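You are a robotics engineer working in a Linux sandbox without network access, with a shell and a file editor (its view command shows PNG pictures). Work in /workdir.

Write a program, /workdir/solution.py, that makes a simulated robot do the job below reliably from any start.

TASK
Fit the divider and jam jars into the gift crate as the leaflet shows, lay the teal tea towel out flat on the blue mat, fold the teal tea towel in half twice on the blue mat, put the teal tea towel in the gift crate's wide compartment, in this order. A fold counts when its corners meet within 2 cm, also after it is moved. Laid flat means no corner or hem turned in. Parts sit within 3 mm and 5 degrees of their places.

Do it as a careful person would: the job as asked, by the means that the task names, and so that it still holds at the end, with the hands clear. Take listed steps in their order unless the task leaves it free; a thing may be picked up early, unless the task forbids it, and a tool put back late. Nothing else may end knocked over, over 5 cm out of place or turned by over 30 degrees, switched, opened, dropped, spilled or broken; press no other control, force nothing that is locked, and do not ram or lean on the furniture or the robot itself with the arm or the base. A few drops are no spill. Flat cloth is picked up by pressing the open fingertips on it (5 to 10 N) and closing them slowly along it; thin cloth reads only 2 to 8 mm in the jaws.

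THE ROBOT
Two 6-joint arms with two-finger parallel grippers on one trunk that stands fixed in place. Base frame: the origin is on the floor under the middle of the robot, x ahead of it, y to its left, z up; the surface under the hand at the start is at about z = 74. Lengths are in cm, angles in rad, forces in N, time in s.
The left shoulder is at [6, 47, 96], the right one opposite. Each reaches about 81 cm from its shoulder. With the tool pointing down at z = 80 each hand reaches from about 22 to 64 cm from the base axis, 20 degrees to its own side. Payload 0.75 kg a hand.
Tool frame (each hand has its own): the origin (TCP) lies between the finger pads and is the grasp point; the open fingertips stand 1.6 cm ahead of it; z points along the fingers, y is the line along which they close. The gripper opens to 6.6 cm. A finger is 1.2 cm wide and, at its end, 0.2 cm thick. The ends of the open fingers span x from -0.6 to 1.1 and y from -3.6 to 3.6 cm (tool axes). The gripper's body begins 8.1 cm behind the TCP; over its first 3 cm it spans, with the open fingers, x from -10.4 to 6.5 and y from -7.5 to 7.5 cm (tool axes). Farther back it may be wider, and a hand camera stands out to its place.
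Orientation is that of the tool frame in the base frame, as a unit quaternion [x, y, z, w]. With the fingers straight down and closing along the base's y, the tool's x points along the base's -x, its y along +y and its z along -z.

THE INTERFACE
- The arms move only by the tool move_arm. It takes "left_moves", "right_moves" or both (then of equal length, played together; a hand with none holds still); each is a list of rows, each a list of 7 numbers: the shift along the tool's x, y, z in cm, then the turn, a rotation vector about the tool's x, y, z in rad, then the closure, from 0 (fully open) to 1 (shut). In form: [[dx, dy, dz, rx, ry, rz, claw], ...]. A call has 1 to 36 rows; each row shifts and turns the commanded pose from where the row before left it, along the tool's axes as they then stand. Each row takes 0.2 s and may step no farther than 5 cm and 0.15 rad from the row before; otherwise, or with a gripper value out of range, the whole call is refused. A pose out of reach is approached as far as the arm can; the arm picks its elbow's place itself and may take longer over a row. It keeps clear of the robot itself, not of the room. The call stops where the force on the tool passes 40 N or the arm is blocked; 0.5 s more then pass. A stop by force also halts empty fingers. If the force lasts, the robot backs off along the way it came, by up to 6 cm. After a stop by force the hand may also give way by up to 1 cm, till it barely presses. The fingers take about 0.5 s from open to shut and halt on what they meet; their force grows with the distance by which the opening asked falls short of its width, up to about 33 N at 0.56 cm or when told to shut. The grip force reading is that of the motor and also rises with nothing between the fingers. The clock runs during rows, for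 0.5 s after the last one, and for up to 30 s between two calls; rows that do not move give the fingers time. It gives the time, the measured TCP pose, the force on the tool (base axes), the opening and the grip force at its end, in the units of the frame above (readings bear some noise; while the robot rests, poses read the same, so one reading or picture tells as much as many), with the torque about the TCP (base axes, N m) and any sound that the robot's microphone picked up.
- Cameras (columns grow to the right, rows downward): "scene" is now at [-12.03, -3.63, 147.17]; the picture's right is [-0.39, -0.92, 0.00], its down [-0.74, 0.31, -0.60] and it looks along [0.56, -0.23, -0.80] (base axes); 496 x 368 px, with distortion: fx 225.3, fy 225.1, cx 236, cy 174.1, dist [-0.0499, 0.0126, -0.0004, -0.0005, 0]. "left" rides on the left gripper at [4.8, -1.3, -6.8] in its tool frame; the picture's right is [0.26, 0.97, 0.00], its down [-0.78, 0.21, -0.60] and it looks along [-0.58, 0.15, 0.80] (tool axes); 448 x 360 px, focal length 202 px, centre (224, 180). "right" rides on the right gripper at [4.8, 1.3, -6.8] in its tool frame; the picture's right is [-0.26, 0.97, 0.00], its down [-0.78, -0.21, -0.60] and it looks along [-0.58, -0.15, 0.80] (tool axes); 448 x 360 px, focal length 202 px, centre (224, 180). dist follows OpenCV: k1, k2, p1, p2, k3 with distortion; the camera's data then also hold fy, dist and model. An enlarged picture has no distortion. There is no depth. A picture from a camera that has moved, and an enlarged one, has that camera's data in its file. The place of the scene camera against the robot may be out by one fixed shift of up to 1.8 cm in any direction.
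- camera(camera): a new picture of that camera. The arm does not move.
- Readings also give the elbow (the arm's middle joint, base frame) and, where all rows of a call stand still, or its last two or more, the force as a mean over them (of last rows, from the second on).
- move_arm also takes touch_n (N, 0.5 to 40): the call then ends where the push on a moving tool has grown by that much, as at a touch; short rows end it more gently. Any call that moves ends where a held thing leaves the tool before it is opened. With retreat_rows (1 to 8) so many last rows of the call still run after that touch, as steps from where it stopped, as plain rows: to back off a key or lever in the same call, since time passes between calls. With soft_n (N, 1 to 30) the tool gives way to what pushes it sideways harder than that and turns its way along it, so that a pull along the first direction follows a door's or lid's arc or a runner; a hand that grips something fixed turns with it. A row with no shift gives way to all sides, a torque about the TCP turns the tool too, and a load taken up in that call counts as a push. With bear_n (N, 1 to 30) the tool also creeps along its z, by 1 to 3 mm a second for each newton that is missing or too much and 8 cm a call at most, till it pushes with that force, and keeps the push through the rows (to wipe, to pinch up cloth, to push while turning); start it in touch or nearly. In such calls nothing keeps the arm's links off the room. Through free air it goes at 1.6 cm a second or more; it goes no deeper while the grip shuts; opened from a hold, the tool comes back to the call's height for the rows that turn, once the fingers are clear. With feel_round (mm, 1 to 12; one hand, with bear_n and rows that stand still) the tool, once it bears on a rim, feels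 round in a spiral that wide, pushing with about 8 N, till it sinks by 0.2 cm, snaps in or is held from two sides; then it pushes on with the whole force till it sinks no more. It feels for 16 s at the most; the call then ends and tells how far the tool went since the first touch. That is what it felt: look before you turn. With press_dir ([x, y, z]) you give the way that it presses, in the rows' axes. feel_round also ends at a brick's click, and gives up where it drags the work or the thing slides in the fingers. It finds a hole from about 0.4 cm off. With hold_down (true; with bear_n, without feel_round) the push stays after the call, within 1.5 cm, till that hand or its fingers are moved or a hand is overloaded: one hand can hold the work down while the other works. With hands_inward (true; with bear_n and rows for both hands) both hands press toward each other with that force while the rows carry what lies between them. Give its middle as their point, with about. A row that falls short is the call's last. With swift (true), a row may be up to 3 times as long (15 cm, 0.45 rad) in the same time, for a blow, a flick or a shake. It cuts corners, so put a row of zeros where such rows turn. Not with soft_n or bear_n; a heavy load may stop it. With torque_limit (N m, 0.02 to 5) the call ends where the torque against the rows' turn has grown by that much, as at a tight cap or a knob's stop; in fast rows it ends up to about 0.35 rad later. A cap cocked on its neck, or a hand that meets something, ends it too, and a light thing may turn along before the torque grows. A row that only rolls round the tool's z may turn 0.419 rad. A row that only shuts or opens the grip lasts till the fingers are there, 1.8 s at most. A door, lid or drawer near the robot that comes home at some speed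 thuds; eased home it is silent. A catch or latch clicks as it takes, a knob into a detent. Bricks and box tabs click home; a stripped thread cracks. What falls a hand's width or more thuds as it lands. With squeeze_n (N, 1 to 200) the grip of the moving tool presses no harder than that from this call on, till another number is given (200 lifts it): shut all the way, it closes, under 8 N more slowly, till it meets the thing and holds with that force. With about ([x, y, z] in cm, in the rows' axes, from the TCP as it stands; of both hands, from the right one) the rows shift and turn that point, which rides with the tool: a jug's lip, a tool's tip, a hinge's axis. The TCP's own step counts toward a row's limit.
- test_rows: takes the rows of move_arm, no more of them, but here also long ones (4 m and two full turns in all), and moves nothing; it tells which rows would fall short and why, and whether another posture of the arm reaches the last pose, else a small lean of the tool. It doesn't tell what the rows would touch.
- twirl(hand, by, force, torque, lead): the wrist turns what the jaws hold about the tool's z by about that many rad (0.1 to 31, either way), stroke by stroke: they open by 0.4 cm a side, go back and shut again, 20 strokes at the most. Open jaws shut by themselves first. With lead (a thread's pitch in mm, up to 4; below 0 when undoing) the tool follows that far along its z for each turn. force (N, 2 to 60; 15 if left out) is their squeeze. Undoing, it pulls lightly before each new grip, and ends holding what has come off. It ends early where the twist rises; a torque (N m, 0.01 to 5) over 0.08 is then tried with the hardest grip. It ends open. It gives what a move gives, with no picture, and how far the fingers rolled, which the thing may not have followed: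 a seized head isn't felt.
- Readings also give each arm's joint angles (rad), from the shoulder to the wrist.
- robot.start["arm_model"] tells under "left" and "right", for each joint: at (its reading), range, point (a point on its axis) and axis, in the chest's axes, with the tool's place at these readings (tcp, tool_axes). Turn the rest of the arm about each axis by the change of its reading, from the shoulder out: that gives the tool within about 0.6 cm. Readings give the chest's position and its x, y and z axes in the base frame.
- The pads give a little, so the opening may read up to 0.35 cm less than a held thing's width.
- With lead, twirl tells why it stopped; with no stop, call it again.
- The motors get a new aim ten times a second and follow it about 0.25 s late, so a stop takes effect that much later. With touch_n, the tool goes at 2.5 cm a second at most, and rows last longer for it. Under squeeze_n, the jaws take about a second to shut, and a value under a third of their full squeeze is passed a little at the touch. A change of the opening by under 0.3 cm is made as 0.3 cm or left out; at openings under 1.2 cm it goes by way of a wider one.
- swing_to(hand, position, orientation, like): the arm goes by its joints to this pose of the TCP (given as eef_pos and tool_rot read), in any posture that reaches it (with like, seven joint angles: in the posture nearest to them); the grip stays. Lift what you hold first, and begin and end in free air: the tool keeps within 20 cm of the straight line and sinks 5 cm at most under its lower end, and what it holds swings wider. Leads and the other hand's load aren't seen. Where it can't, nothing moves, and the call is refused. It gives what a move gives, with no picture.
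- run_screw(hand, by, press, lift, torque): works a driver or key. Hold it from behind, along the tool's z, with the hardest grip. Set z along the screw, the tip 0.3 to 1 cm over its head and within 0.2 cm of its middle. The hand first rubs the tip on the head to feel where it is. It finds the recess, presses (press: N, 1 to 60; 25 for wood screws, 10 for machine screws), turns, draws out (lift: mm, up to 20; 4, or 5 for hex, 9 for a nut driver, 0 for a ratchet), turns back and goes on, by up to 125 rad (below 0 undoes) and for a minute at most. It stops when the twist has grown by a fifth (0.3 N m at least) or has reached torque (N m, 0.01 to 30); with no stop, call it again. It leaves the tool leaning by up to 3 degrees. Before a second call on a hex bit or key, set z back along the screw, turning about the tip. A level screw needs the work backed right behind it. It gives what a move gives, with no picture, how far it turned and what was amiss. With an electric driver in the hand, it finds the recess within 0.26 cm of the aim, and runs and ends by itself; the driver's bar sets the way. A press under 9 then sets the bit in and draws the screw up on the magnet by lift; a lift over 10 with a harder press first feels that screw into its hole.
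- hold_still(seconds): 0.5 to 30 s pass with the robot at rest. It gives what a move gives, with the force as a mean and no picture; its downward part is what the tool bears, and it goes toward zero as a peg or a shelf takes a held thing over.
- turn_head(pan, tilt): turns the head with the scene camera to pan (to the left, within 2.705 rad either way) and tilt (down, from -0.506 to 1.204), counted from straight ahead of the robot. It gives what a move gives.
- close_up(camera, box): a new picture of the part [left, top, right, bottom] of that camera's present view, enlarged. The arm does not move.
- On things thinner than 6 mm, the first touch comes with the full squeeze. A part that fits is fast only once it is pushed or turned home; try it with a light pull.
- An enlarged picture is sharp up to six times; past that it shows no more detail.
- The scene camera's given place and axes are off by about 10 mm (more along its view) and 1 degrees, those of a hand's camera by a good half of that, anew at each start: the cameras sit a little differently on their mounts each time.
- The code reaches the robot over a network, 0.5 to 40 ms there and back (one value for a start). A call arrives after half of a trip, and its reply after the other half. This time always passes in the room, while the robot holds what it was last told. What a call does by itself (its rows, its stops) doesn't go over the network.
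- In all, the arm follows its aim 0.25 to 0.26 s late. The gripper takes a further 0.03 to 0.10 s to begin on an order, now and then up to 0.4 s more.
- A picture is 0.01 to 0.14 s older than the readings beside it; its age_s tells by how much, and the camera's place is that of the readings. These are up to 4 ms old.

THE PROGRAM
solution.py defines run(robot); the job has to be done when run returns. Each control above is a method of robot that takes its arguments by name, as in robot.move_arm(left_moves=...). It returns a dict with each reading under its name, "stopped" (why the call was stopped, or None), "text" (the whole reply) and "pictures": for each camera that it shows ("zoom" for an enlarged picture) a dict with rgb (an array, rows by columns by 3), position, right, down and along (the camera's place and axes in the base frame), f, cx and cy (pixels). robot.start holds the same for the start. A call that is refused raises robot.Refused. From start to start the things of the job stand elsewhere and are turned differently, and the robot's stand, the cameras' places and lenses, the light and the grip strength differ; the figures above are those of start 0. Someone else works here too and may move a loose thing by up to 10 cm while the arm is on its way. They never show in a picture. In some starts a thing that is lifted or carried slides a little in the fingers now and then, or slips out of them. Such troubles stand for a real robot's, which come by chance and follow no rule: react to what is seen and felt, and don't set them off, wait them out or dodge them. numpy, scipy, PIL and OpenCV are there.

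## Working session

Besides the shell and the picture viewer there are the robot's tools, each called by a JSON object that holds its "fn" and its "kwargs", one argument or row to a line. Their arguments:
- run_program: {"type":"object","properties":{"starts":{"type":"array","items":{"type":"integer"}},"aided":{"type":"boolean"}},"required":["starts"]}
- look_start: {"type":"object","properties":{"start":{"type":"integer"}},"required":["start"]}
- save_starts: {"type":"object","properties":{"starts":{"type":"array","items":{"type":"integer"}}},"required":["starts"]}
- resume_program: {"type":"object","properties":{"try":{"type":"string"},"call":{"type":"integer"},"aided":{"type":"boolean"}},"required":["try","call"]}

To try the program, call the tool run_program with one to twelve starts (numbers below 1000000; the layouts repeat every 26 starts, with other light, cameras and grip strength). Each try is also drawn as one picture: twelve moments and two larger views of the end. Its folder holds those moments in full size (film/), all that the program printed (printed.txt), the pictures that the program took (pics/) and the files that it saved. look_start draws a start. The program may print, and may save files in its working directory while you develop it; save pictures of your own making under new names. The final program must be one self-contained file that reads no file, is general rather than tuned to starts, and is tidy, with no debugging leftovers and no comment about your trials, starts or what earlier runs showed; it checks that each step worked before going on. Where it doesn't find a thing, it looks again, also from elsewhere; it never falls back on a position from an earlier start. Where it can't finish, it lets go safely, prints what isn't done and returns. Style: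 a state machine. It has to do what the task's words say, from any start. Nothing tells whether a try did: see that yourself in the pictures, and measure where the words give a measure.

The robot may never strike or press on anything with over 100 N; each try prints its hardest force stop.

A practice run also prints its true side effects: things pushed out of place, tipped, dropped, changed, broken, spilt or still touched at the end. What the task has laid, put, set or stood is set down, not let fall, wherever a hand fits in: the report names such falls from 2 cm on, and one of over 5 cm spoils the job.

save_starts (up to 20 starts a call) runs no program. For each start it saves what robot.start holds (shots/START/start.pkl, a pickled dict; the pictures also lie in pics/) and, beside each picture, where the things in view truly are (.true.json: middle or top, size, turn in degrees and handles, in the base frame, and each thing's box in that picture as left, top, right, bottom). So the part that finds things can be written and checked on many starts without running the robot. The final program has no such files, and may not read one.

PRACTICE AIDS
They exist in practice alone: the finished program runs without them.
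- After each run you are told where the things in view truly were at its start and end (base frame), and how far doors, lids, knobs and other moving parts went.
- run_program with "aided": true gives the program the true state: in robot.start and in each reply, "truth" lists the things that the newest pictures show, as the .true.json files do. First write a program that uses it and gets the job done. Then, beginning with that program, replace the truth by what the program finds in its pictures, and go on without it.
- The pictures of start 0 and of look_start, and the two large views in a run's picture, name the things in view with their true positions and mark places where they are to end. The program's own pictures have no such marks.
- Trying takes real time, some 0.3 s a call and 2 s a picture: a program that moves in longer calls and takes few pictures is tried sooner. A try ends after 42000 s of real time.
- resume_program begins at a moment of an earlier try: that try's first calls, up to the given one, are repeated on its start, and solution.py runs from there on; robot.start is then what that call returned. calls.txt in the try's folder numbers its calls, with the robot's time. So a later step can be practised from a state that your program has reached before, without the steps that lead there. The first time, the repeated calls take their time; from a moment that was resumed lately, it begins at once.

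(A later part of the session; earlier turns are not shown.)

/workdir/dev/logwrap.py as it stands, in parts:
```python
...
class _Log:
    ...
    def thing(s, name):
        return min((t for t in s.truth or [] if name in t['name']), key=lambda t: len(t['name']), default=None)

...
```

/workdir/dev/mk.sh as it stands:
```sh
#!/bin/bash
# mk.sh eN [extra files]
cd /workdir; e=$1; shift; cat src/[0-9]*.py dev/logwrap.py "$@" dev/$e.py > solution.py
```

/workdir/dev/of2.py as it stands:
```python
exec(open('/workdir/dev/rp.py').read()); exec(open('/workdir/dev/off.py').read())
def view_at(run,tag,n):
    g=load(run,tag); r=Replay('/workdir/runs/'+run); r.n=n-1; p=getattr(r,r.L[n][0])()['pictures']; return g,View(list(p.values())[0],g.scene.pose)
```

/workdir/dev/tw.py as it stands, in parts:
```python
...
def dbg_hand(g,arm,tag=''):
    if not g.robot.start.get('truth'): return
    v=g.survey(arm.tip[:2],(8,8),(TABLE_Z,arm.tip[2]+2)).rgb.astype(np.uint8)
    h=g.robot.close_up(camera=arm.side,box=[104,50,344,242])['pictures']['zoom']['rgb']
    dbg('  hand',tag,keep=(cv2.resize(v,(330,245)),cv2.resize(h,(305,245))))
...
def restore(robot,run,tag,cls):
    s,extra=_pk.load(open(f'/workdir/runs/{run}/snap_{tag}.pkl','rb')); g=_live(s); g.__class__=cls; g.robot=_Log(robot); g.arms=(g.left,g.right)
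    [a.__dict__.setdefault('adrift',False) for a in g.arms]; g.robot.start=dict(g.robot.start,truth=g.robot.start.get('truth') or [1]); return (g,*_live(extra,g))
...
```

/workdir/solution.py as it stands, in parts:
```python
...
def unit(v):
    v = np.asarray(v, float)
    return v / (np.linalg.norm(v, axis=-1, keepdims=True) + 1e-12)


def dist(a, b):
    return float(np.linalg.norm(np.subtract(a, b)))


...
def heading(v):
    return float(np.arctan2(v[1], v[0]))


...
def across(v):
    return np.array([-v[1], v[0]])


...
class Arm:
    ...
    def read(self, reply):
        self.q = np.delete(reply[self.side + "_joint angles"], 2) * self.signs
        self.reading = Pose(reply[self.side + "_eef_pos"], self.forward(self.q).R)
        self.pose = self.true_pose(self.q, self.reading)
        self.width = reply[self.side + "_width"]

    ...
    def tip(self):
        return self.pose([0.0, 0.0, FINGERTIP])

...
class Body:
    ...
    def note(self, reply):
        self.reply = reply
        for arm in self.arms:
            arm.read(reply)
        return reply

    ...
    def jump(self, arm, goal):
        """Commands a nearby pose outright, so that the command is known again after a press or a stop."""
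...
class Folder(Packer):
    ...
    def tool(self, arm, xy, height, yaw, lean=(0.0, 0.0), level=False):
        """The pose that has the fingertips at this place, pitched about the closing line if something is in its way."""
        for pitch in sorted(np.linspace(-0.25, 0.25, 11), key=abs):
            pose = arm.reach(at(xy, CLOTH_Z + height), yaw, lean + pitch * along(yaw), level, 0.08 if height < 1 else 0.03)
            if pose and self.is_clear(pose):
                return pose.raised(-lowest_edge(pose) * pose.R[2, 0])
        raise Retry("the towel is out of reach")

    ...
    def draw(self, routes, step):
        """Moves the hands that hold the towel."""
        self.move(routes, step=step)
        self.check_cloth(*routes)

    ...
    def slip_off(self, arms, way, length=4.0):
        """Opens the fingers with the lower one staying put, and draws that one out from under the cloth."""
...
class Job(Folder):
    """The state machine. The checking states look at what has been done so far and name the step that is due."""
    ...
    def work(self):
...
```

View /workdir/tmp/m.png

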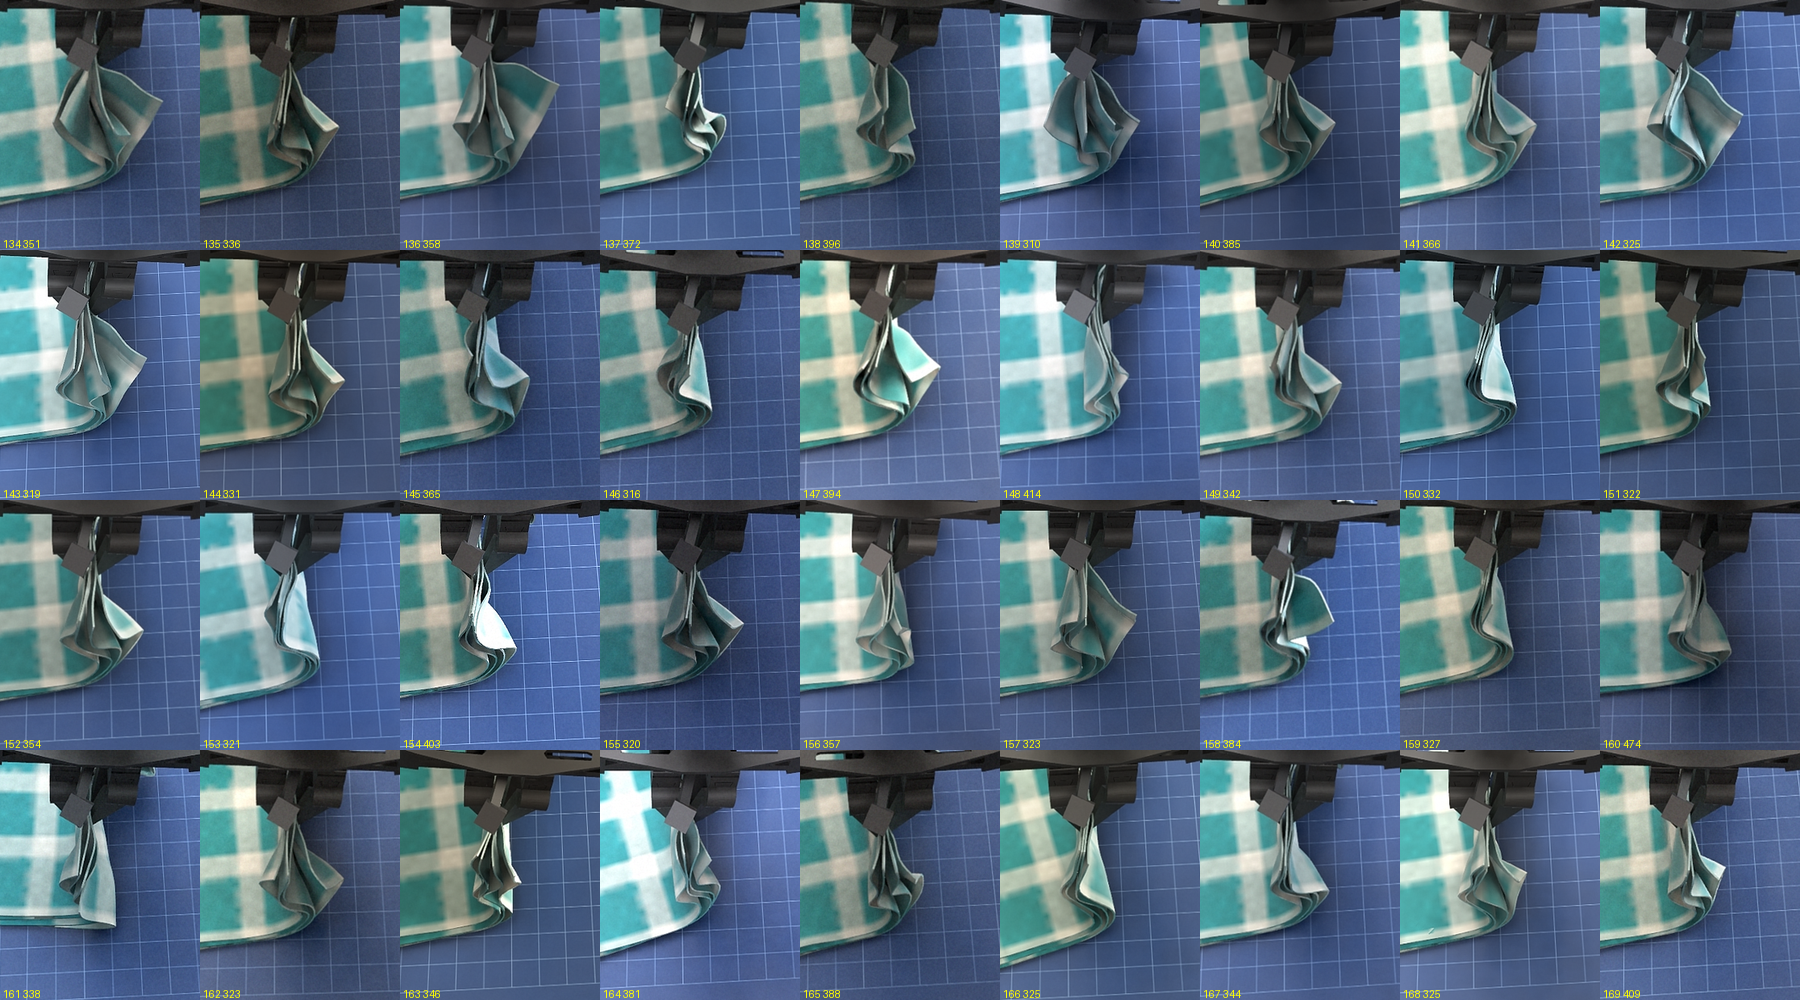

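View /workdir/runs/290_start161/pics/338_zoom.png

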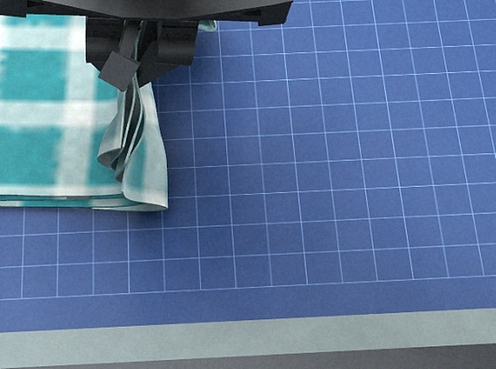

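```bash
cd /workdir && grep -n "def commands" -A22 src/10_core.py src/30_rig.py | cut -d- -f3- | head -40; grep -n "def jump" -A18 src/30_rig.py src/10_core.py | cut -d- -f3-; grep -n "def note" -A14 src/30_rig.py src/10_core.py | cut -d- -f3-; grep -n "def park" -A16 src/30_rig.py src/10_core.py | cut -d- -f3-; sed -n 288,312p src/70_folder.py; cat dev/fs.py; bash dev/mk.sh fs dev/tw.py
```

```text
src/10_core.py:235:    def commands(self, poses):
        """The commands under which the tool passes through these poses."""
        commands, q = [], self.inverse(self.pose)
        self.doubt = self.doubt + np.diag([0.0015 + 0.0002 * dist(self.pose.p, poses[-1].p), 0.0]) ** 2
        for self.goal in poses:
            need = self.inverse(self.goal) - q
            self.way = np.where(np.abs(need) > 0.001, np.sign(need), self.way)
            q = q + need
            commands.append(self.forward(q - self.offsets + np.sum(self.lag * self.loads(), axis=1)).shifted(-self.base))
        return commands

    def rows(self, commands, claws):
        """Gives (row, command after it) for each row that it takes to pass through these commands."""
        rows, here = [], self.command
        for there, claw in zip(commands, claws):
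            x = there.offset_from(here)
            parts = int(max(np.linalg.norm(x[:3]) / 0.149, np.linalg.norm(x[3:]) / 4.95)) + 1
            for k in range(parts):
                row = [*turn(-x[:3] * k / parts) @ x[3:] / parts, *x[:3] / parts, claw]
                rows.append(([float(v) for v in row], here.nudged(x * (k + 1) / parts)))
            here = there
        return rows

src/10_core.py:340:    def jump(self, arm, goal):
        """Commands a nearby pose outright, so that the command is known again after a press or a stop."""
        command = arm.commands([goal])[0]
        try:
            self.note(self.robot.swing_to(hand=arm.side, position=command.p.tolist(),
                                          orientation=Rotation.from_matrix(command.R).as_quat().tolist()))
        except self.robot.Refused:
            dbg('STOP swing refused (block)')  # DBG
            arm.command, arm.adrift = arm.commands([arm.pose])[0], True
            self.go(arm, goal, free=False)
        else:
            arm.command, arm.adrift = command, False
            arm.learn_lag()
src/10_core.py:272:    def note(self, reply):
        self.reply = reply
        for arm in self.arms:
            arm.read(reply)
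        return reply

    def send(self, rows, **options):
        """Plays {arm: rows}; gives the reason if that was stopped."""
        count = max(len(r) for r in rows.values())
        rows = {arm: r + [([0.0] * 6 + r[-1][0][6:], r[-1][1])] * (count - len(r)) for arm, r in rows.items()}
        done = 0
        while done < count:
            part = {arm: r[done:done + MAX_ROWS] for arm, r in rows.items()}
            reply = self.note(self.robot.move_arm(**{arm.side + "_moves": [row for row, _ in r]
                                                     for arm, r in part.items()}, **options))
src/30_rig.py:20:    def park(self, *arms, opening=None):
        def route(arm):
            side = np.sign(arm.shoulder[1])
            return [arm.reach(at(arm.tip, max(arm.tip[2], TABLE_Z + 14)), arm.yaw) or arm.pose,
                    arm.reach(np.array([30.0, 58.0 * side, TABLE_Z + 30]), 0.45 * side)]

        first_that_works(lambda step: self.move({arm: route(arm) for arm in arms or self.arms}, step, opening), (3.5, 2.0, 1.5))
        for arm in arms or self.arms:
            if arm.adrift:
                self.jump(arm, arm.goal)

    def look(self, arm):
        view = View(self.robot.camera(camera=arm.side)["pictures"][arm.side], arm.mount and arm.pose @ arm.mount)
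        for side in (-1, 1):
            view.hide(arm.pose((FINGER + [0, arm.width / 2, 0]) * [1, side, 1]))
        return view

        self.send(rows, bear_n=4)
        for arm in rows:
            self.jump(arm, arm.pose.raised(4))
            dbg_hand(self, arm)  # DBG

    def put_cloth_down(self):
        """Lowers whatever cloth the hands still hold onto the mat, and opens them."""
        arms, place = list(filter(holds_cloth, self.arms)), self.free_place()
        if arms:
            spots = {arm: np.clip(arm.tip[:2], place - (13, 15), place + (0, 22)) for arm in arms}
            self.move({arm: [arm.reach(at(xy, z), arm.yaw) or arm.pose for z in (arm.tip[2] + 1, CLOTH_Z + 1.2)]
                       for arm, xy in spots.items()}, step=1.5, free=False)
            self.grip(arms, 4, count=5)

    # -- spreading

    def slide_corner(self, arm, corner, goal):
        """Wipes a corner over the mat under the fingertips, which leaves no crease in it."""
        spin = wrap(heading(corner.p - goal) - heading(corner.inward))
        stops = [(corner.p + t * (goal - corner.p), 0, spin * t) for t in np.linspace(0, 1, 27)]
        grips = self.corner_grips(arm, corner, stops, [(1, 1)])
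        if not grips:
            raise Retry("the towel is out of reach")
        grip, grip.bite, self.fetched = grips[0], 1.5, goal
        self.stroke([{arm: self.held_corner(grip, *stop)} for stop in stops], [1.5] * len(stops), 4)
class T(Job):
    until='place_divider'
def run(robot):
    T(_Log(robot)).work()
```

{"fn": "run_program", "kwargs": {
  "starts": [161]
}}

```text
start 161: the program ran to its end; ended at 75 s after 50 calls; force stops 0; side effects: none; picture: runs/291_start161/film.png
truly, at the start (base frame, cm): crate divider middle [48.3, -49.6, 77.0], turned -99.0 degrees; strawberry jam jar middle [50.9, -62.0, 78.0], turned -99.0 degrees; quince jam jar middle [56.1, -56.3, 78.0], turned -99.0 degrees; gooseberry jam jar middle [42.0, -60.6, 78.0], turned -99.0 degrees; rhubarb jam jar middle [38.8, -53.5, 78.0], turned -99.0 degrees; blackberry jam jar middle [47.5, -54.9, 78.0], turned -99.0 degrees; teal tea towel middle [44.6, 22.6, 75.5], its own corners [[52.3, 6.1, 74.1], [65.0, 17.6, 74.1], [25.3, 25.0, 74.1], [32.0, 13.9, 74.1]], 37% lying open; blue mat top [45.0, -7.0, 74.0], turned -90.0 degrees; gift crate's wide compartment top [47.3, -55.6, 74.6], turned -99.0 degrees
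truly, at the end (base frame, cm): crate divider middle [48.3, -49.6, 77.0], turned -99.0 degrees; strawberry jam jar middle [50.9, -62.0, 78.0], turned -99.0 degrees; quince jam jar middle [56.1, -56.3, 78.0], turned -99.0 degrees; gooseberry jam jar middle [42.0, -60.6, 78.0], turned -99.0 degrees; rhubarb jam jar middle [38.8, -53.5, 78.0], turned -99.0 degrees; blackberry jam jar middle [47.5, -54.9, 78.0], turned -99.0 degrees; teal tea towel middle [44.6, 22.6, 75.5], its own corners [[52.3, 6.1, 74.1], [65.0, 17.6, 74.1], [25.3, 25.0, 74.1], [32.0, 13.9, 74.1]], 37% lying open; blue mat top [45.0, -7.0, 74.0], turned -90.0 degrees; gift crate's wide compartment top [47.3, -55.6, 74.6], turned -99.0 degrees; gift crate middle [47.9, -52.1, 76.1], turned -99.0 degrees
```

```bash
cd /workdir && ls runs/291_start161 && cat > dev/fz.py <<'E'
T=Job
def loc(g,tag):
    R=g.right; dbg_hand(g,R,tag); t=g.robot.thing('towel'); L=np.array(t['own_corners'])
    print('%-6s'%tag,'w %.3f'%R.width,'tip',R.tip.round(1),L.round(1).tolist(),'gap %.1f'%max(dist(a,b) for a in L for b in L),'top',t['top_z'])
def run(robot):
    g,_=restore(robot,'291_start161','50',Job); g.note(robot.start); R,L=g.right,g.left
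    for a in g.arms: a.claw=1.0; a.goal=a.pose; g.jump(a,a.pose)
    g.lids={}; g.done=5; g.divider_seated=g.divider_fitted=True; g.until=0
    exec(open('/workdir/tmp/var.py').read(),dict(globals(),**locals()))
E
cat > tmp/var.py <<'E'
way=unit(np.array([0.03,-1.])); loc(g,'held'); start=R.pose
lift=[g.tool(R,R.tip[:2]-back*way,height,heading(across(way))) for back,height in ((0.5,3.5),(4,5.5))]
g.draw({R:lift},1.5); loc(g,'lifted')
g.draw({R:[lift[0],start]},1.0); loc(g,'back'); g.slip_off([R],way,5.5); loc(g,'off')
_le=g.lift_end; _so=g.slip_off
def le(s,*a): loc(g,'held'); _le(*a); loc(g,'lifted')
def so(s,*a): loc(g,'down'); _so(*a); loc(g,'off')
Job.lift_end=le; Job.slip_off=so
g.visits['put_away']=2; g.first_state='check_towel'; g.until='check_packed'; g.work()
E
bash dev/mk.sh fz dev/tw.py; python3 -m py_compile solution.py
```

```text
calls.txt
dbg.txt
film
film.png
keep.pkl
log.pkl
pics
printed.txt
snap_0.pkl
snap_42.pkl
snap_44.pkl
snap_50.pkl
solution.py
```

{"fn": "resume_program", "kwargs": {
  "try": "290_start161",
  "call": 294,
  "aided": true
}}

```text
start 161: the program ran to its end; ended at 739 s after 127 calls; force stops 0; side effects: none; picture: runs/292_start161/film.png
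truly, at the start (base frame, cm): crate divider middle [48.3, -49.6, 77.0], turned -99.0 degrees; strawberry jam jar middle [50.9, -62.0, 78.0], turned -99.0 degrees; quince jam jar middle [56.1, -56.3, 78.0], turned -99.0 degrees; gooseberry jam jar middle [42.0, -60.6, 78.0], turned -99.0 degrees; rhubarb jam jar middle [38.8, -53.5, 78.0], turned -99.0 degrees; blackberry jam jar middle [47.5, -54.9, 78.0], turned -99.0 degrees; teal tea towel middle [44.6, 22.6, 75.5], its own corners [[52.3, 6.1, 74.1], [65.0, 17.6, 74.1], [25.3, 25.0, 74.1], [32.0, 13.9, 74.1]], 37% lying open; blue mat top [45.0, -7.0, 74.0], turned -90.0 degrees; gift crate's wide compartment top [47.3, -55.6, 74.6], turned -99.0 degrees
truly, at the end (base frame, cm): crate divider middle [49.3, -44.2, 77.0], turned -100.0 degrees; strawberry jam jar middle [39.6, -39.1, 78.0], turned -99.0 degrees; quince jam jar middle [44.7, -40.0, 78.0], turned -100.0 degrees; gooseberry jam jar middle [50.1, -40.7, 78.0], turned -99.0 degrees; rhubarb jam jar middle [55.3, -41.5, 78.0], turned -99.0 degrees; blackberry jam jar middle [60.6, -42.4, 78.0], turned -100.0 degrees; teal tea towel middle [27.3, -14.8, 75.4], its own corners [[37.8, -9.4, 74.7], [21.5, -4.1, 74.1], [22.3, -22.3, 74.1], [30.8, -25.2, 76.1]], 24% lying open; blue mat top [45.0, -7.0, 74.0], turned -90.0 degrees; gift crate's wide compartment top [47.6, -55.3, 74.6], turned -100.0 degrees; gift crate middle [48.1, -51.7, 76.1], turned -100.0 degrees
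held   w 0.390 tip [36.8 -1.6 75.1] [[31.6, -3.6, 76.3], [31.5, -3.8, 76.0], [30.7, -3.9, 75.2], [30.0, -3.1, 74.1]] gap 2.8 top 77.6
lifted w 0.390 tip [36.7  2.1 78.1] [[31.1, 2.8, 80.0], [31.2, 2.5, 80.2], [30.3, 1.3, 79.5], [29.7, 1.1, 77.7]] gap 3.2 top 81.7
back   w 0.370 tip [37.  -1.5 75.3] [[31.6, -2.7, 77.1], [31.7, -2.9, 77.0], [30.9, -2.9, 77.2], [30.5, -3.7, 75.9]] gap 1.9 top 77.9
off    w 2.510 tip [36.4 -7.  82.9] [[30.9, -4.8, 74.6], [30.9, -5.1, 74.4], [29.9, -5.2, 74.3], [28.8, -4.1, 74.1]] gap 2.3 top 76.1
spread: the towel is not in the fingers
Not done: lay the towel out flat, fold the towel, fold the towel again, put the towel in the crate
```

```bash
cd /workdir; cat runs/292_start161/printed.txt | cut -c1-220; ls runs/292_start161; cat dev/hl.py
```

```text
held   w 0.390 tip [36.8 -1.6 75.1] [[31.6, -3.6, 76.3], [31.5, -3.8, 76.0], [30.7, -3.9, 75.2], [30.0, -3.1, 74.1]] gap 2.8 top 77.6
lifted w 0.390 tip [36.7  2.1 78.1] [[31.1, 2.8, 80.0], [31.2, 2.5, 80.2], [30.3, 1.3, 79.5], [29.7, 1.1, 77.7]] gap 3.2 top 81.7
back   w 0.370 tip [37.  -1.5 75.3] [[31.6, -2.7, 77.1], [31.7, -2.9, 77.0], [30.9, -2.9, 77.2], [30.5, -3.7, 75.9]] gap 1.9 top 77.9
off    w 2.510 tip [36.4 -7.  82.9] [[30.9, -4.8, 74.6], [30.9, -5.1, 74.4], [29.9, -5.2, 74.3], [28.8, -4.1, 74.1]] gap 2.3 top 76.1
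spread: the towel is not in the fingers
Not done: lay the towel out flat, fold the towel, fold the towel again, put the towel in the crate
calls.txt
dbg.txt
film
film.png
keep.pkl
log.pkl
pics
printed.txt
snap_101.pkl
snap_104.pkl
snap_112.pkl
snap_115.pkl
snap_123.pkl
snap_14.pkl
snap_17.pkl
snap_35.pkl
snap_38.pkl
snap_46.pkl
snap_49.pkl
snap_57.pkl
snap_60.pkl
snap_68.pkl
snap_71.pkl
snap_79.pkl
snap_82.pkl
snap_90.pkl
snap_93.pkl
solution.py
import sys
A=sys.argv[1:]
exec(open('/workdir/dev/of2.py').read())
ims=[]
for run in A[2:]:
    for k in kept('/workdir/runs/'+run):
        if 'hand' in str(k[0])[:12]:
            im=np.hstack(k[1]).copy(); cv2.putText(im,run[:3]+k[0][6:],(3,14),0,.5,(255,0,0),2); ims.append(im)
sheet(ims,int(A[0]),float(A[1]))
```

```bash
cd /workdir && cp tmp/solution_289.py solution.py && md5sum solution.py && python3 -m py_compile solution.py && grep -cE 'dbg|DBG|truth|pickle|open\(' solution.py; grep -nE '\bopen\(' solution.py; tail -4 solution.py
```

```text
2158aa4fe34f5f7f6e1d3618d0a4df46  solution.py
0


def run(robot):
    Job(robot).work()
```

{"fn": "run_program", "kwargs": {
  "starts": [170,171,172,173]
}}

```text
start 170: the program ran to its end; ended at 587 s after 355 calls; force stops 0; side effects: none; picture: runs/293_start170/film.png
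truly, at the start (base frame, cm): crate divider middle [44.6, -43.8, 77.0], turned -80.0 degrees; strawberry jam jar middle [51.0, -54.7, 78.0], turned -80.0 degrees; quince jam jar middle [54.1, -47.6, 78.0], turned -80.0 degrees; gooseberry jam jar middle [42.1, -56.2, 78.0], turned -80.0 degrees; rhubarb jam jar middle [36.8, -50.5, 78.0], turned -80.0 degrees; blackberry jam jar middle [45.5, -49.1, 78.0], turned -80.0 degrees; teal tea towel middle [41.7, 20.7, 75.5], its own corners [[52.9, 6.2, 74.1], [62.7, 20.2, 74.1], [22.3, 18.9, 74.1], [30.9, 9.3, 74.1]], 37% lying open; blue mat top [45.0, -7.0, 74.0], turned -90.0 degrees; gift crate's wide compartment top [45.6, -49.8, 74.6], turned -80.0 degrees; gift crate middle [45.0, -46.3, 76.1], turned -80.0 degrees
truly, at the end (base frame, cm): crate divider middle [43.5, -38.4, 77.0], turned -80.0 degrees; strawberry jam jar middle [32.6, -36.7, 78.0], turned -81.0 degrees; quince jam jar middle [37.6, -35.9, 78.0], turned -80.0 degrees; gooseberry jam jar middle [43.0, -34.8, 78.0], turned -77.0 degrees; rhubarb jam jar middle [48.1, -33.9, 78.0], turned -79.0 degrees; blackberry jam jar middle [53.3, -33.1, 78.0], turned -81.0 degrees; teal tea towel middle [45.5, -48.7, 75.0], its own corners [[33.5, -44.9, 75.2], [33.4, -44.6, 75.0], [32.7, -44.4, 74.9], [32.7, -44.0, 74.7]], 26% lying open; blue mat top [45.0, -7.0, 74.0], turned -90.0 degrees; gift crate's wide compartment top [45.4, -49.3, 74.6], turned -80.0 degrees; gift crate middle [44.8, -45.8, 76.1], turned -80.0 degrees
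place_jars: a part slipped out of the fingers
Done.

start 171: the program ran to its end; ended at 508 s after 286 calls; force stops 0; side effects: none; picture: runs/293_start171/film.png
truly, at the start (base frame, cm): crate divider middle [51.0, -53.6, 77.0], turned 111.0 degrees; strawberry jam jar middle [42.5, -44.3, 78.0], turned 111.0 degrees; quince jam jar middle [40.9, -51.9, 78.0], turned 111.0 degrees; gooseberry jam jar middle [50.9, -41.0, 78.0], turned 111.0 degrees; rhubarb jam jar middle [57.3, -45.5, 78.0], turned 111.0 degrees; blackberry jam jar middle [49.1, -48.7, 78.0], turned 111.0 degrees; teal tea towel middle [47.2, 18.5, 75.5], its own corners [[54.6, 1.9, 74.1], [67.5, 13.2, 74.1], [27.9, 21.2, 74.1], [34.3, 10.1, 74.1]], 37% lying open; blue mat top [45.0, -7.0, 74.0], turned -90.0 degrees; gift crate's wide compartment top [48.8, -48.0, 74.6], turned 111.0 degrees; gift crate middle [50.1, -51.3, 76.1], turned 111.0 degrees
truly, at the end (base frame, cm): crate divider middle [53.4, -58.6, 77.0], turned 112.0 degrees; strawberry jam jar middle [64.5, -57.8, 78.0], turned 112.0 degrees; quince jam jar middle [59.5, -60.0, 78.0], turned 112.0 degrees; gooseberry jam jar middle [54.6, -62.0, 78.0], turned 115.0 degrees; rhubarb jam jar middle [49.7, -63.8, 78.0], turned 111.0 degrees; blackberry jam jar middle [44.9, -65.8, 78.0], turned 112.0 degrees; teal tea towel middle [48.9, -47.7, 75.0], its own corners [[36.3, -46.1, 75.2], [35.8, -46.5, 75.1], [35.7, -46.7, 74.9], [35.4, -46.3, 74.7]], 26% lying open; blue mat top [45.0, -7.0, 74.0], turned -90.0 degrees; gift crate's wide compartment top [49.1, -48.2, 74.6], turned 112.0 degrees; gift crate middle [50.4, -51.5, 76.1], turned 112.0 degrees
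Done.

start 172: the program ran to its end; ended at 302 s after 179 calls; force stops 0; side effects: none; picture: runs/293_start172/film.png
truly, at the start (base frame, cm): crate divider middle [47.0, -41.7, 77.0], turned -99.0 degrees; strawberry jam jar middle [49.7, -54.1, 78.0], turned -99.0 degrees; quince jam jar middle [54.9, -48.3, 78.0], turned -99.0 degrees; gooseberry jam jar middle [40.8, -52.7, 78.0], turned -99.0 degrees; rhubarb jam jar middle [37.5, -45.7, 78.0], turned -99.0 degrees; blackberry jam jar middle [46.2, -47.0, 78.0], turned -99.0 degrees; teal tea towel middle [42.2, 23.7, 75.5], its own corners [[54.1, 9.9, 74.1], [63.2, 24.4, 74.1], [23.0, 20.7, 74.1], [32.5, 12.0, 74.1]], 37% lying open; blue mat top [40.0, -2.0, 74.0], turned -90.0 degrees; gift crate's wide compartment top [46.1, -47.7, 74.6], turned -99.0 degrees; gift crate middle [46.6, -44.2, 76.1], turned -99.0 degrees
truly, at the end (base frame, cm): crate divider middle [47.0, -41.7, 77.0], turned -99.0 degrees; strawberry jam jar middle [49.7, -54.1, 78.0], turned -99.0 degrees; quince jam jar middle [54.9, -48.3, 78.0], turned -99.0 degrees; gooseberry jam jar middle [40.8, -52.7, 78.0], turned -99.0 degrees; rhubarb jam jar middle [37.5, -45.7, 78.0], turned -99.0 degrees; blackberry jam jar middle [46.2, -47.0, 78.0], turned -99.0 degrees; teal tea towel middle [42.2, 23.7, 75.5], its own corners [[54.1, 9.9, 74.1], [63.2, 24.4, 74.1], [23.0, 20.7, 74.1], [32.5, 12.0, 74.1]], 37% lying open; blue mat top [40.0, -2.0, 74.0], turned -90.0 degrees; gift crate's wide compartment top [46.1, -47.7, 74.6], turned -99.0 degrees; gift crate middle [46.6, -44.2, 76.1], turned -99.0 degrees
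place_divider: the divider is not where it was
place_divider: the divider is not where it was
place_divider: the divider is not where it was
place_divider: the divider is not where it was
place_divider: the divider is not where it was
place_divider: the divider is not where it was
place_divider: the divider is not where it was
place_divider: the divider is not where it was
Not done: fit the divider, fit the jars, lay the towel out flat, fold the towel, fold the towel again, put the towel in the crate

start 173: the program ran to its end; ended at 523 s after 308 calls; force stops 0; side effects: none; picture: runs/293_start173/film.png
truly, at the start (base frame, cm): crate divider middle [43.0, -48.0, 77.0], turned -90.0 degrees; strawberry jam jar middle [47.5, -59.8, 78.0], turned -90.0 degrees; quince jam jar middle [51.8, -53.3, 78.0], turned -90.0 degrees; gooseberry jam jar middle [38.5, -59.8, 78.0], turned -90.0 degrees; rhubarb jam jar middle [34.2, -53.3, 78.0], turned -90.0 degrees; blackberry jam jar middle [43.0, -53.3, 78.0], turned -90.0 degrees; teal tea towel middle [42.7, 16.1, 75.4], its own corners [[50.3, -0.6, 74.1], [63.0, 10.9, 74.1], [23.4, 18.5, 74.1], [29.5, 7.2, 74.1]], 37% lying open; blue mat top [45.0, -7.0, 74.0], turned -90.0 degrees; gift crate's wide compartment top [43.0, -54.1, 74.6], turned -90.0 degrees; gift crate middle [43.0, -50.5, 76.1], turned -90.0 degrees
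truly, at the end (base frame, cm): crate divider middle [43.0, -42.7, 77.0], turned -90.0 degrees; strawberry jam jar middle [32.5, -39.2, 78.0], turned -90.0 degrees; quince jam jar middle [37.9, -39.1, 78.0], turned -89.0 degrees; gooseberry jam jar middle [43.0, -39.2, 78.0], turned -90.0 degrees; rhubarb jam jar middle [48.4, -39.2, 78.0], turned -90.0 degrees; blackberry jam jar middle [53.7, -39.1, 78.0], turned -89.0 degrees; teal tea towel middle [43.0, -53.8, 75.2], its own corners [[31.5, -46.6, 75.2], [31.5, -46.5, 75.0], [32.3, -46.7, 74.8], [32.5, -47.3, 74.7]], 26% lying open; blue mat top [45.0, -7.0, 74.0], turned -90.0 degrees; gift crate's wide compartment top [43.1, -53.8, 74.6], turned -90.0 degrees; gift crate middle [43.1, -50.3, 76.1], turned -90.0 degrees
Done.
```

```bash
cd /workdir; grep -n "divider is not where it was" -B32 -A14 src/50_packer.py | cut -d- -f2- | cut -c1-170; ls runs/293_start172/pics | grep png | sed -n 18,50p | tr '\n' ' '; sed -n 44,75p runs/293_start172/calls.txt | awk '{printf "%s:%s ", $1,$4}'; grep -n "^def \|^class " src/40_crate_vision.py src/20_vision.py
```

```text
        catches in both slots."""
        self.ease_off(0.2)
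        aim = self.sweep(divider_pose(0.7, 0.25 * side, posts - 0.05, DIVIDER_TILT), [0, side, 0])
        self.carry(aim.raised(-0.4), step=0.15, free=False)
        foot = min(posts, self.carried.p[2] - DIVIDER[2])
        dbg('sweep drop %.2f' % (posts - foot))  # DBG
        if foot < posts - 0.75:
            return False
        self.carry(divider_pose(0.6, 0, foot - 0.4, DIVIDER_TILT), step=0.15, free=False)
        self.sweep(divider_pose(-0.25, 0, foot - 0.6, DIVIDER_TILT), [-1, 0, 0])
        self.carry(divider_pose(-0.4, 0, foot - 1.0, 0), divider_pose(-0.15, 0, foot - 1.4, 0), step=0.15, free=False)
        return self.seat(5, DIVIDER_TOP - 0.3) < DIVIDER_TOP + 0.7

    def loosen_divider(self):
        """A divider that has wedged crooked would hoist the crate; it works loose under a short, steady pull."""
        self.ease_off(0.5)
        self.carry(self.carried.raised(1.5), step=0.3, free=False)
        self.note(self.robot.hold_still(seconds=4))

    def level_divider(self):
        """Presses the divider on the crate's end wall, which levels it if it has turned in the fingers."""
        ledge = divider_pose(CRATE_WALL / 2 - CRATE_HALF[0] - SLOT_X, 0, CRATE_RIM, 0)
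        self.lift(ledge.p[2] + 3.5)
        self.carry(ledge.raised(3.5), step=1.0)
        self.carry(ledge.raised(0.6), step=0.4, free=False)
        self.seat(5, ledge.p[2] - 0.5)
        dbg('levelled', self.carried.p - ledge.p)  # DBG
        self.ease_off(0.5)

    def take_standing_divider(self, grasp):
        view = self.approach(self.crate @ self.divider @ grasp, 3.2, 5.5)
        if not shows_divider(view, self.crate @ self.divider) or not self.sight_crate(view):
335:            raise Retry("the divider is not where it was")
        self.take(self.crate @ self.divider, grasp, DIVIDER[0] - 0.1)

    def fit_divider(self):
        grasp = self.grasp_for([Pose(self.divider.p, level_axes(self.divider)), divider_pose(0, 0, CRATE_FLOOR, 0),
                                divider_pose(0, 0, 7, DIVIDER_TILT)], [0.0])
        if self.divider.tilt < 1:
            self.take_standing_divider(grasp)
        else:
            self.take_lying_divider(grasp)
            self.regrip_divider(grasp)
        self.held = Pose(self.held.p * [1, 0, 1], grasp.R.T)
        if not any(self.insert_divider(side) for side in (1, -1) * 2):
            raise Retry("the divider does not go into its slots")
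        self.let_go(2.6)
037_right.png 040_right.png 042_right.png 045_right.png 047_right.png 049_right.png 053_zoom.png 055_zoom.png 056_zoom.png 058_right.png 062_right.png 065_zoom.png 066_zoom.png 068_right.png 072_zoom.png 074_right.png 077_right.png 079_right.png 082_right.png 084_zoom.png 085_zoom.png 087_right.png 091_zoom.png 093_right.png 096_right.png 098_right.png 101_right.png 103_zoom.png 104_zoom.png 106_right.png 110_zoom.png 112_right.png 114_right.png 44:close_up 45:move_arm 46:close_up 47:close_up 48:move_arm 49:camera 50:move_arm 51:move_arm 52:camera 53:move_arm 54:close_up 55:close_up 56:move_arm 57:camera 58:move_arm 59:move_arm 60:close_up 61:move_arm 62:camera 63:move_arm 64:camera 65:move_arm 66:camera 67:move_arm 68:camera 69:move_arm 70:close_up 71:close_up 72:move_arm 73:camera 74:move_arm 75:move_arm src/40_crate_vision.py:5:class Edges:
src/40_crate_vision.py:63:class Silhouettes:
src/40_crate_vision.py:86:def best_pose(score, poses, spread):
src/40_crate_vision.py:96:def level_pose(xy, yaw):
src/40_crate_vision.py:100:def hue_of(rgb):
src/40_crate_vision.py:106:def has_colour(rgb, hue, spread, saturation):
src/40_crate_vision.py:135:def likeness(rgb, colour):
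src/40_crate_vision.py:139:def crate_edges():
src/40_crate_vision.py:152:def guess_crate(view):
src/40_crate_vision.py:168:def fit_crate(view, guesses, reach, least):
src/40_crate_vision.py:182:def cylinder(radius, low, high):
src/40_crate_vision.py:194:def shows_lid(view, colour, lid):
src/40_crate_vision.py:199:def fit_lid(view, colour, lid, shifts, spread):
src/40_crate_vision.py:210:def standing_lid(view, colour, lid, reach, spread_z):
src/40_crate_vision.py:214:def spot_filter(image, radius):
src/40_crate_vision.py:218:def find_lids(view, crate):
src/40_crate_vision.py:234:def reconciled(*sightings):
src/40_crate_vision.py:241:def lid_silhouettes(views, colour):
src/40_crate_vision.py:249:def space_over(centre, half):
src/40_crate_vision.py:253:def find_spot(views, colour, centre, half):
src/40_crate_vision.py:262:def within_wood(points):
src/40_crate_vision.py:271:def locate_standing_jar(views, colour, spot, crate):
src/40_crate_vision.py:281:def locate_toppled_jar(views, colour, spot, crate):
src/40_crate_vision.py:302:def shows_divider(view, pose):
src/40_crate_vision.py:311:def find_divider(view, crate, height=DIVIDER_TOP):
src/40_crate_vision.py:337:def locate_divider(views, crate):
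src/40_crate_vision.py:353:def locate_toppled_divider(views, crate):
src/40_crate_vision.py:368:def between_walls(divider):
src/40_crate_vision.py:376:def read_leaflet(view):
src/20_vision.py:5:class View:
src/20_vision.py:49:def plan_points(centre, half, pitch):
src/20_vision.py:55:def disc(radius):
src/20_vision.py:59:def opened(mask, radius):
src/20_vision.py:63:def closed(mask, radius):
src/20_vision.py:73:def is_blue(rgb):
src/20_vision.py:78:def is_pale(rgb):
src/20_vision.py:82:def find_mat(view):
src/20_vision.py:94:def mat_cell(views, mat):
src/20_vision.py:107:def grid_points(view, mat):
src/20_vision.py:124:def fit_grid(view, mat):
src/20_vision.py:150:def fit_arm(arm, given_mount, shots):
```

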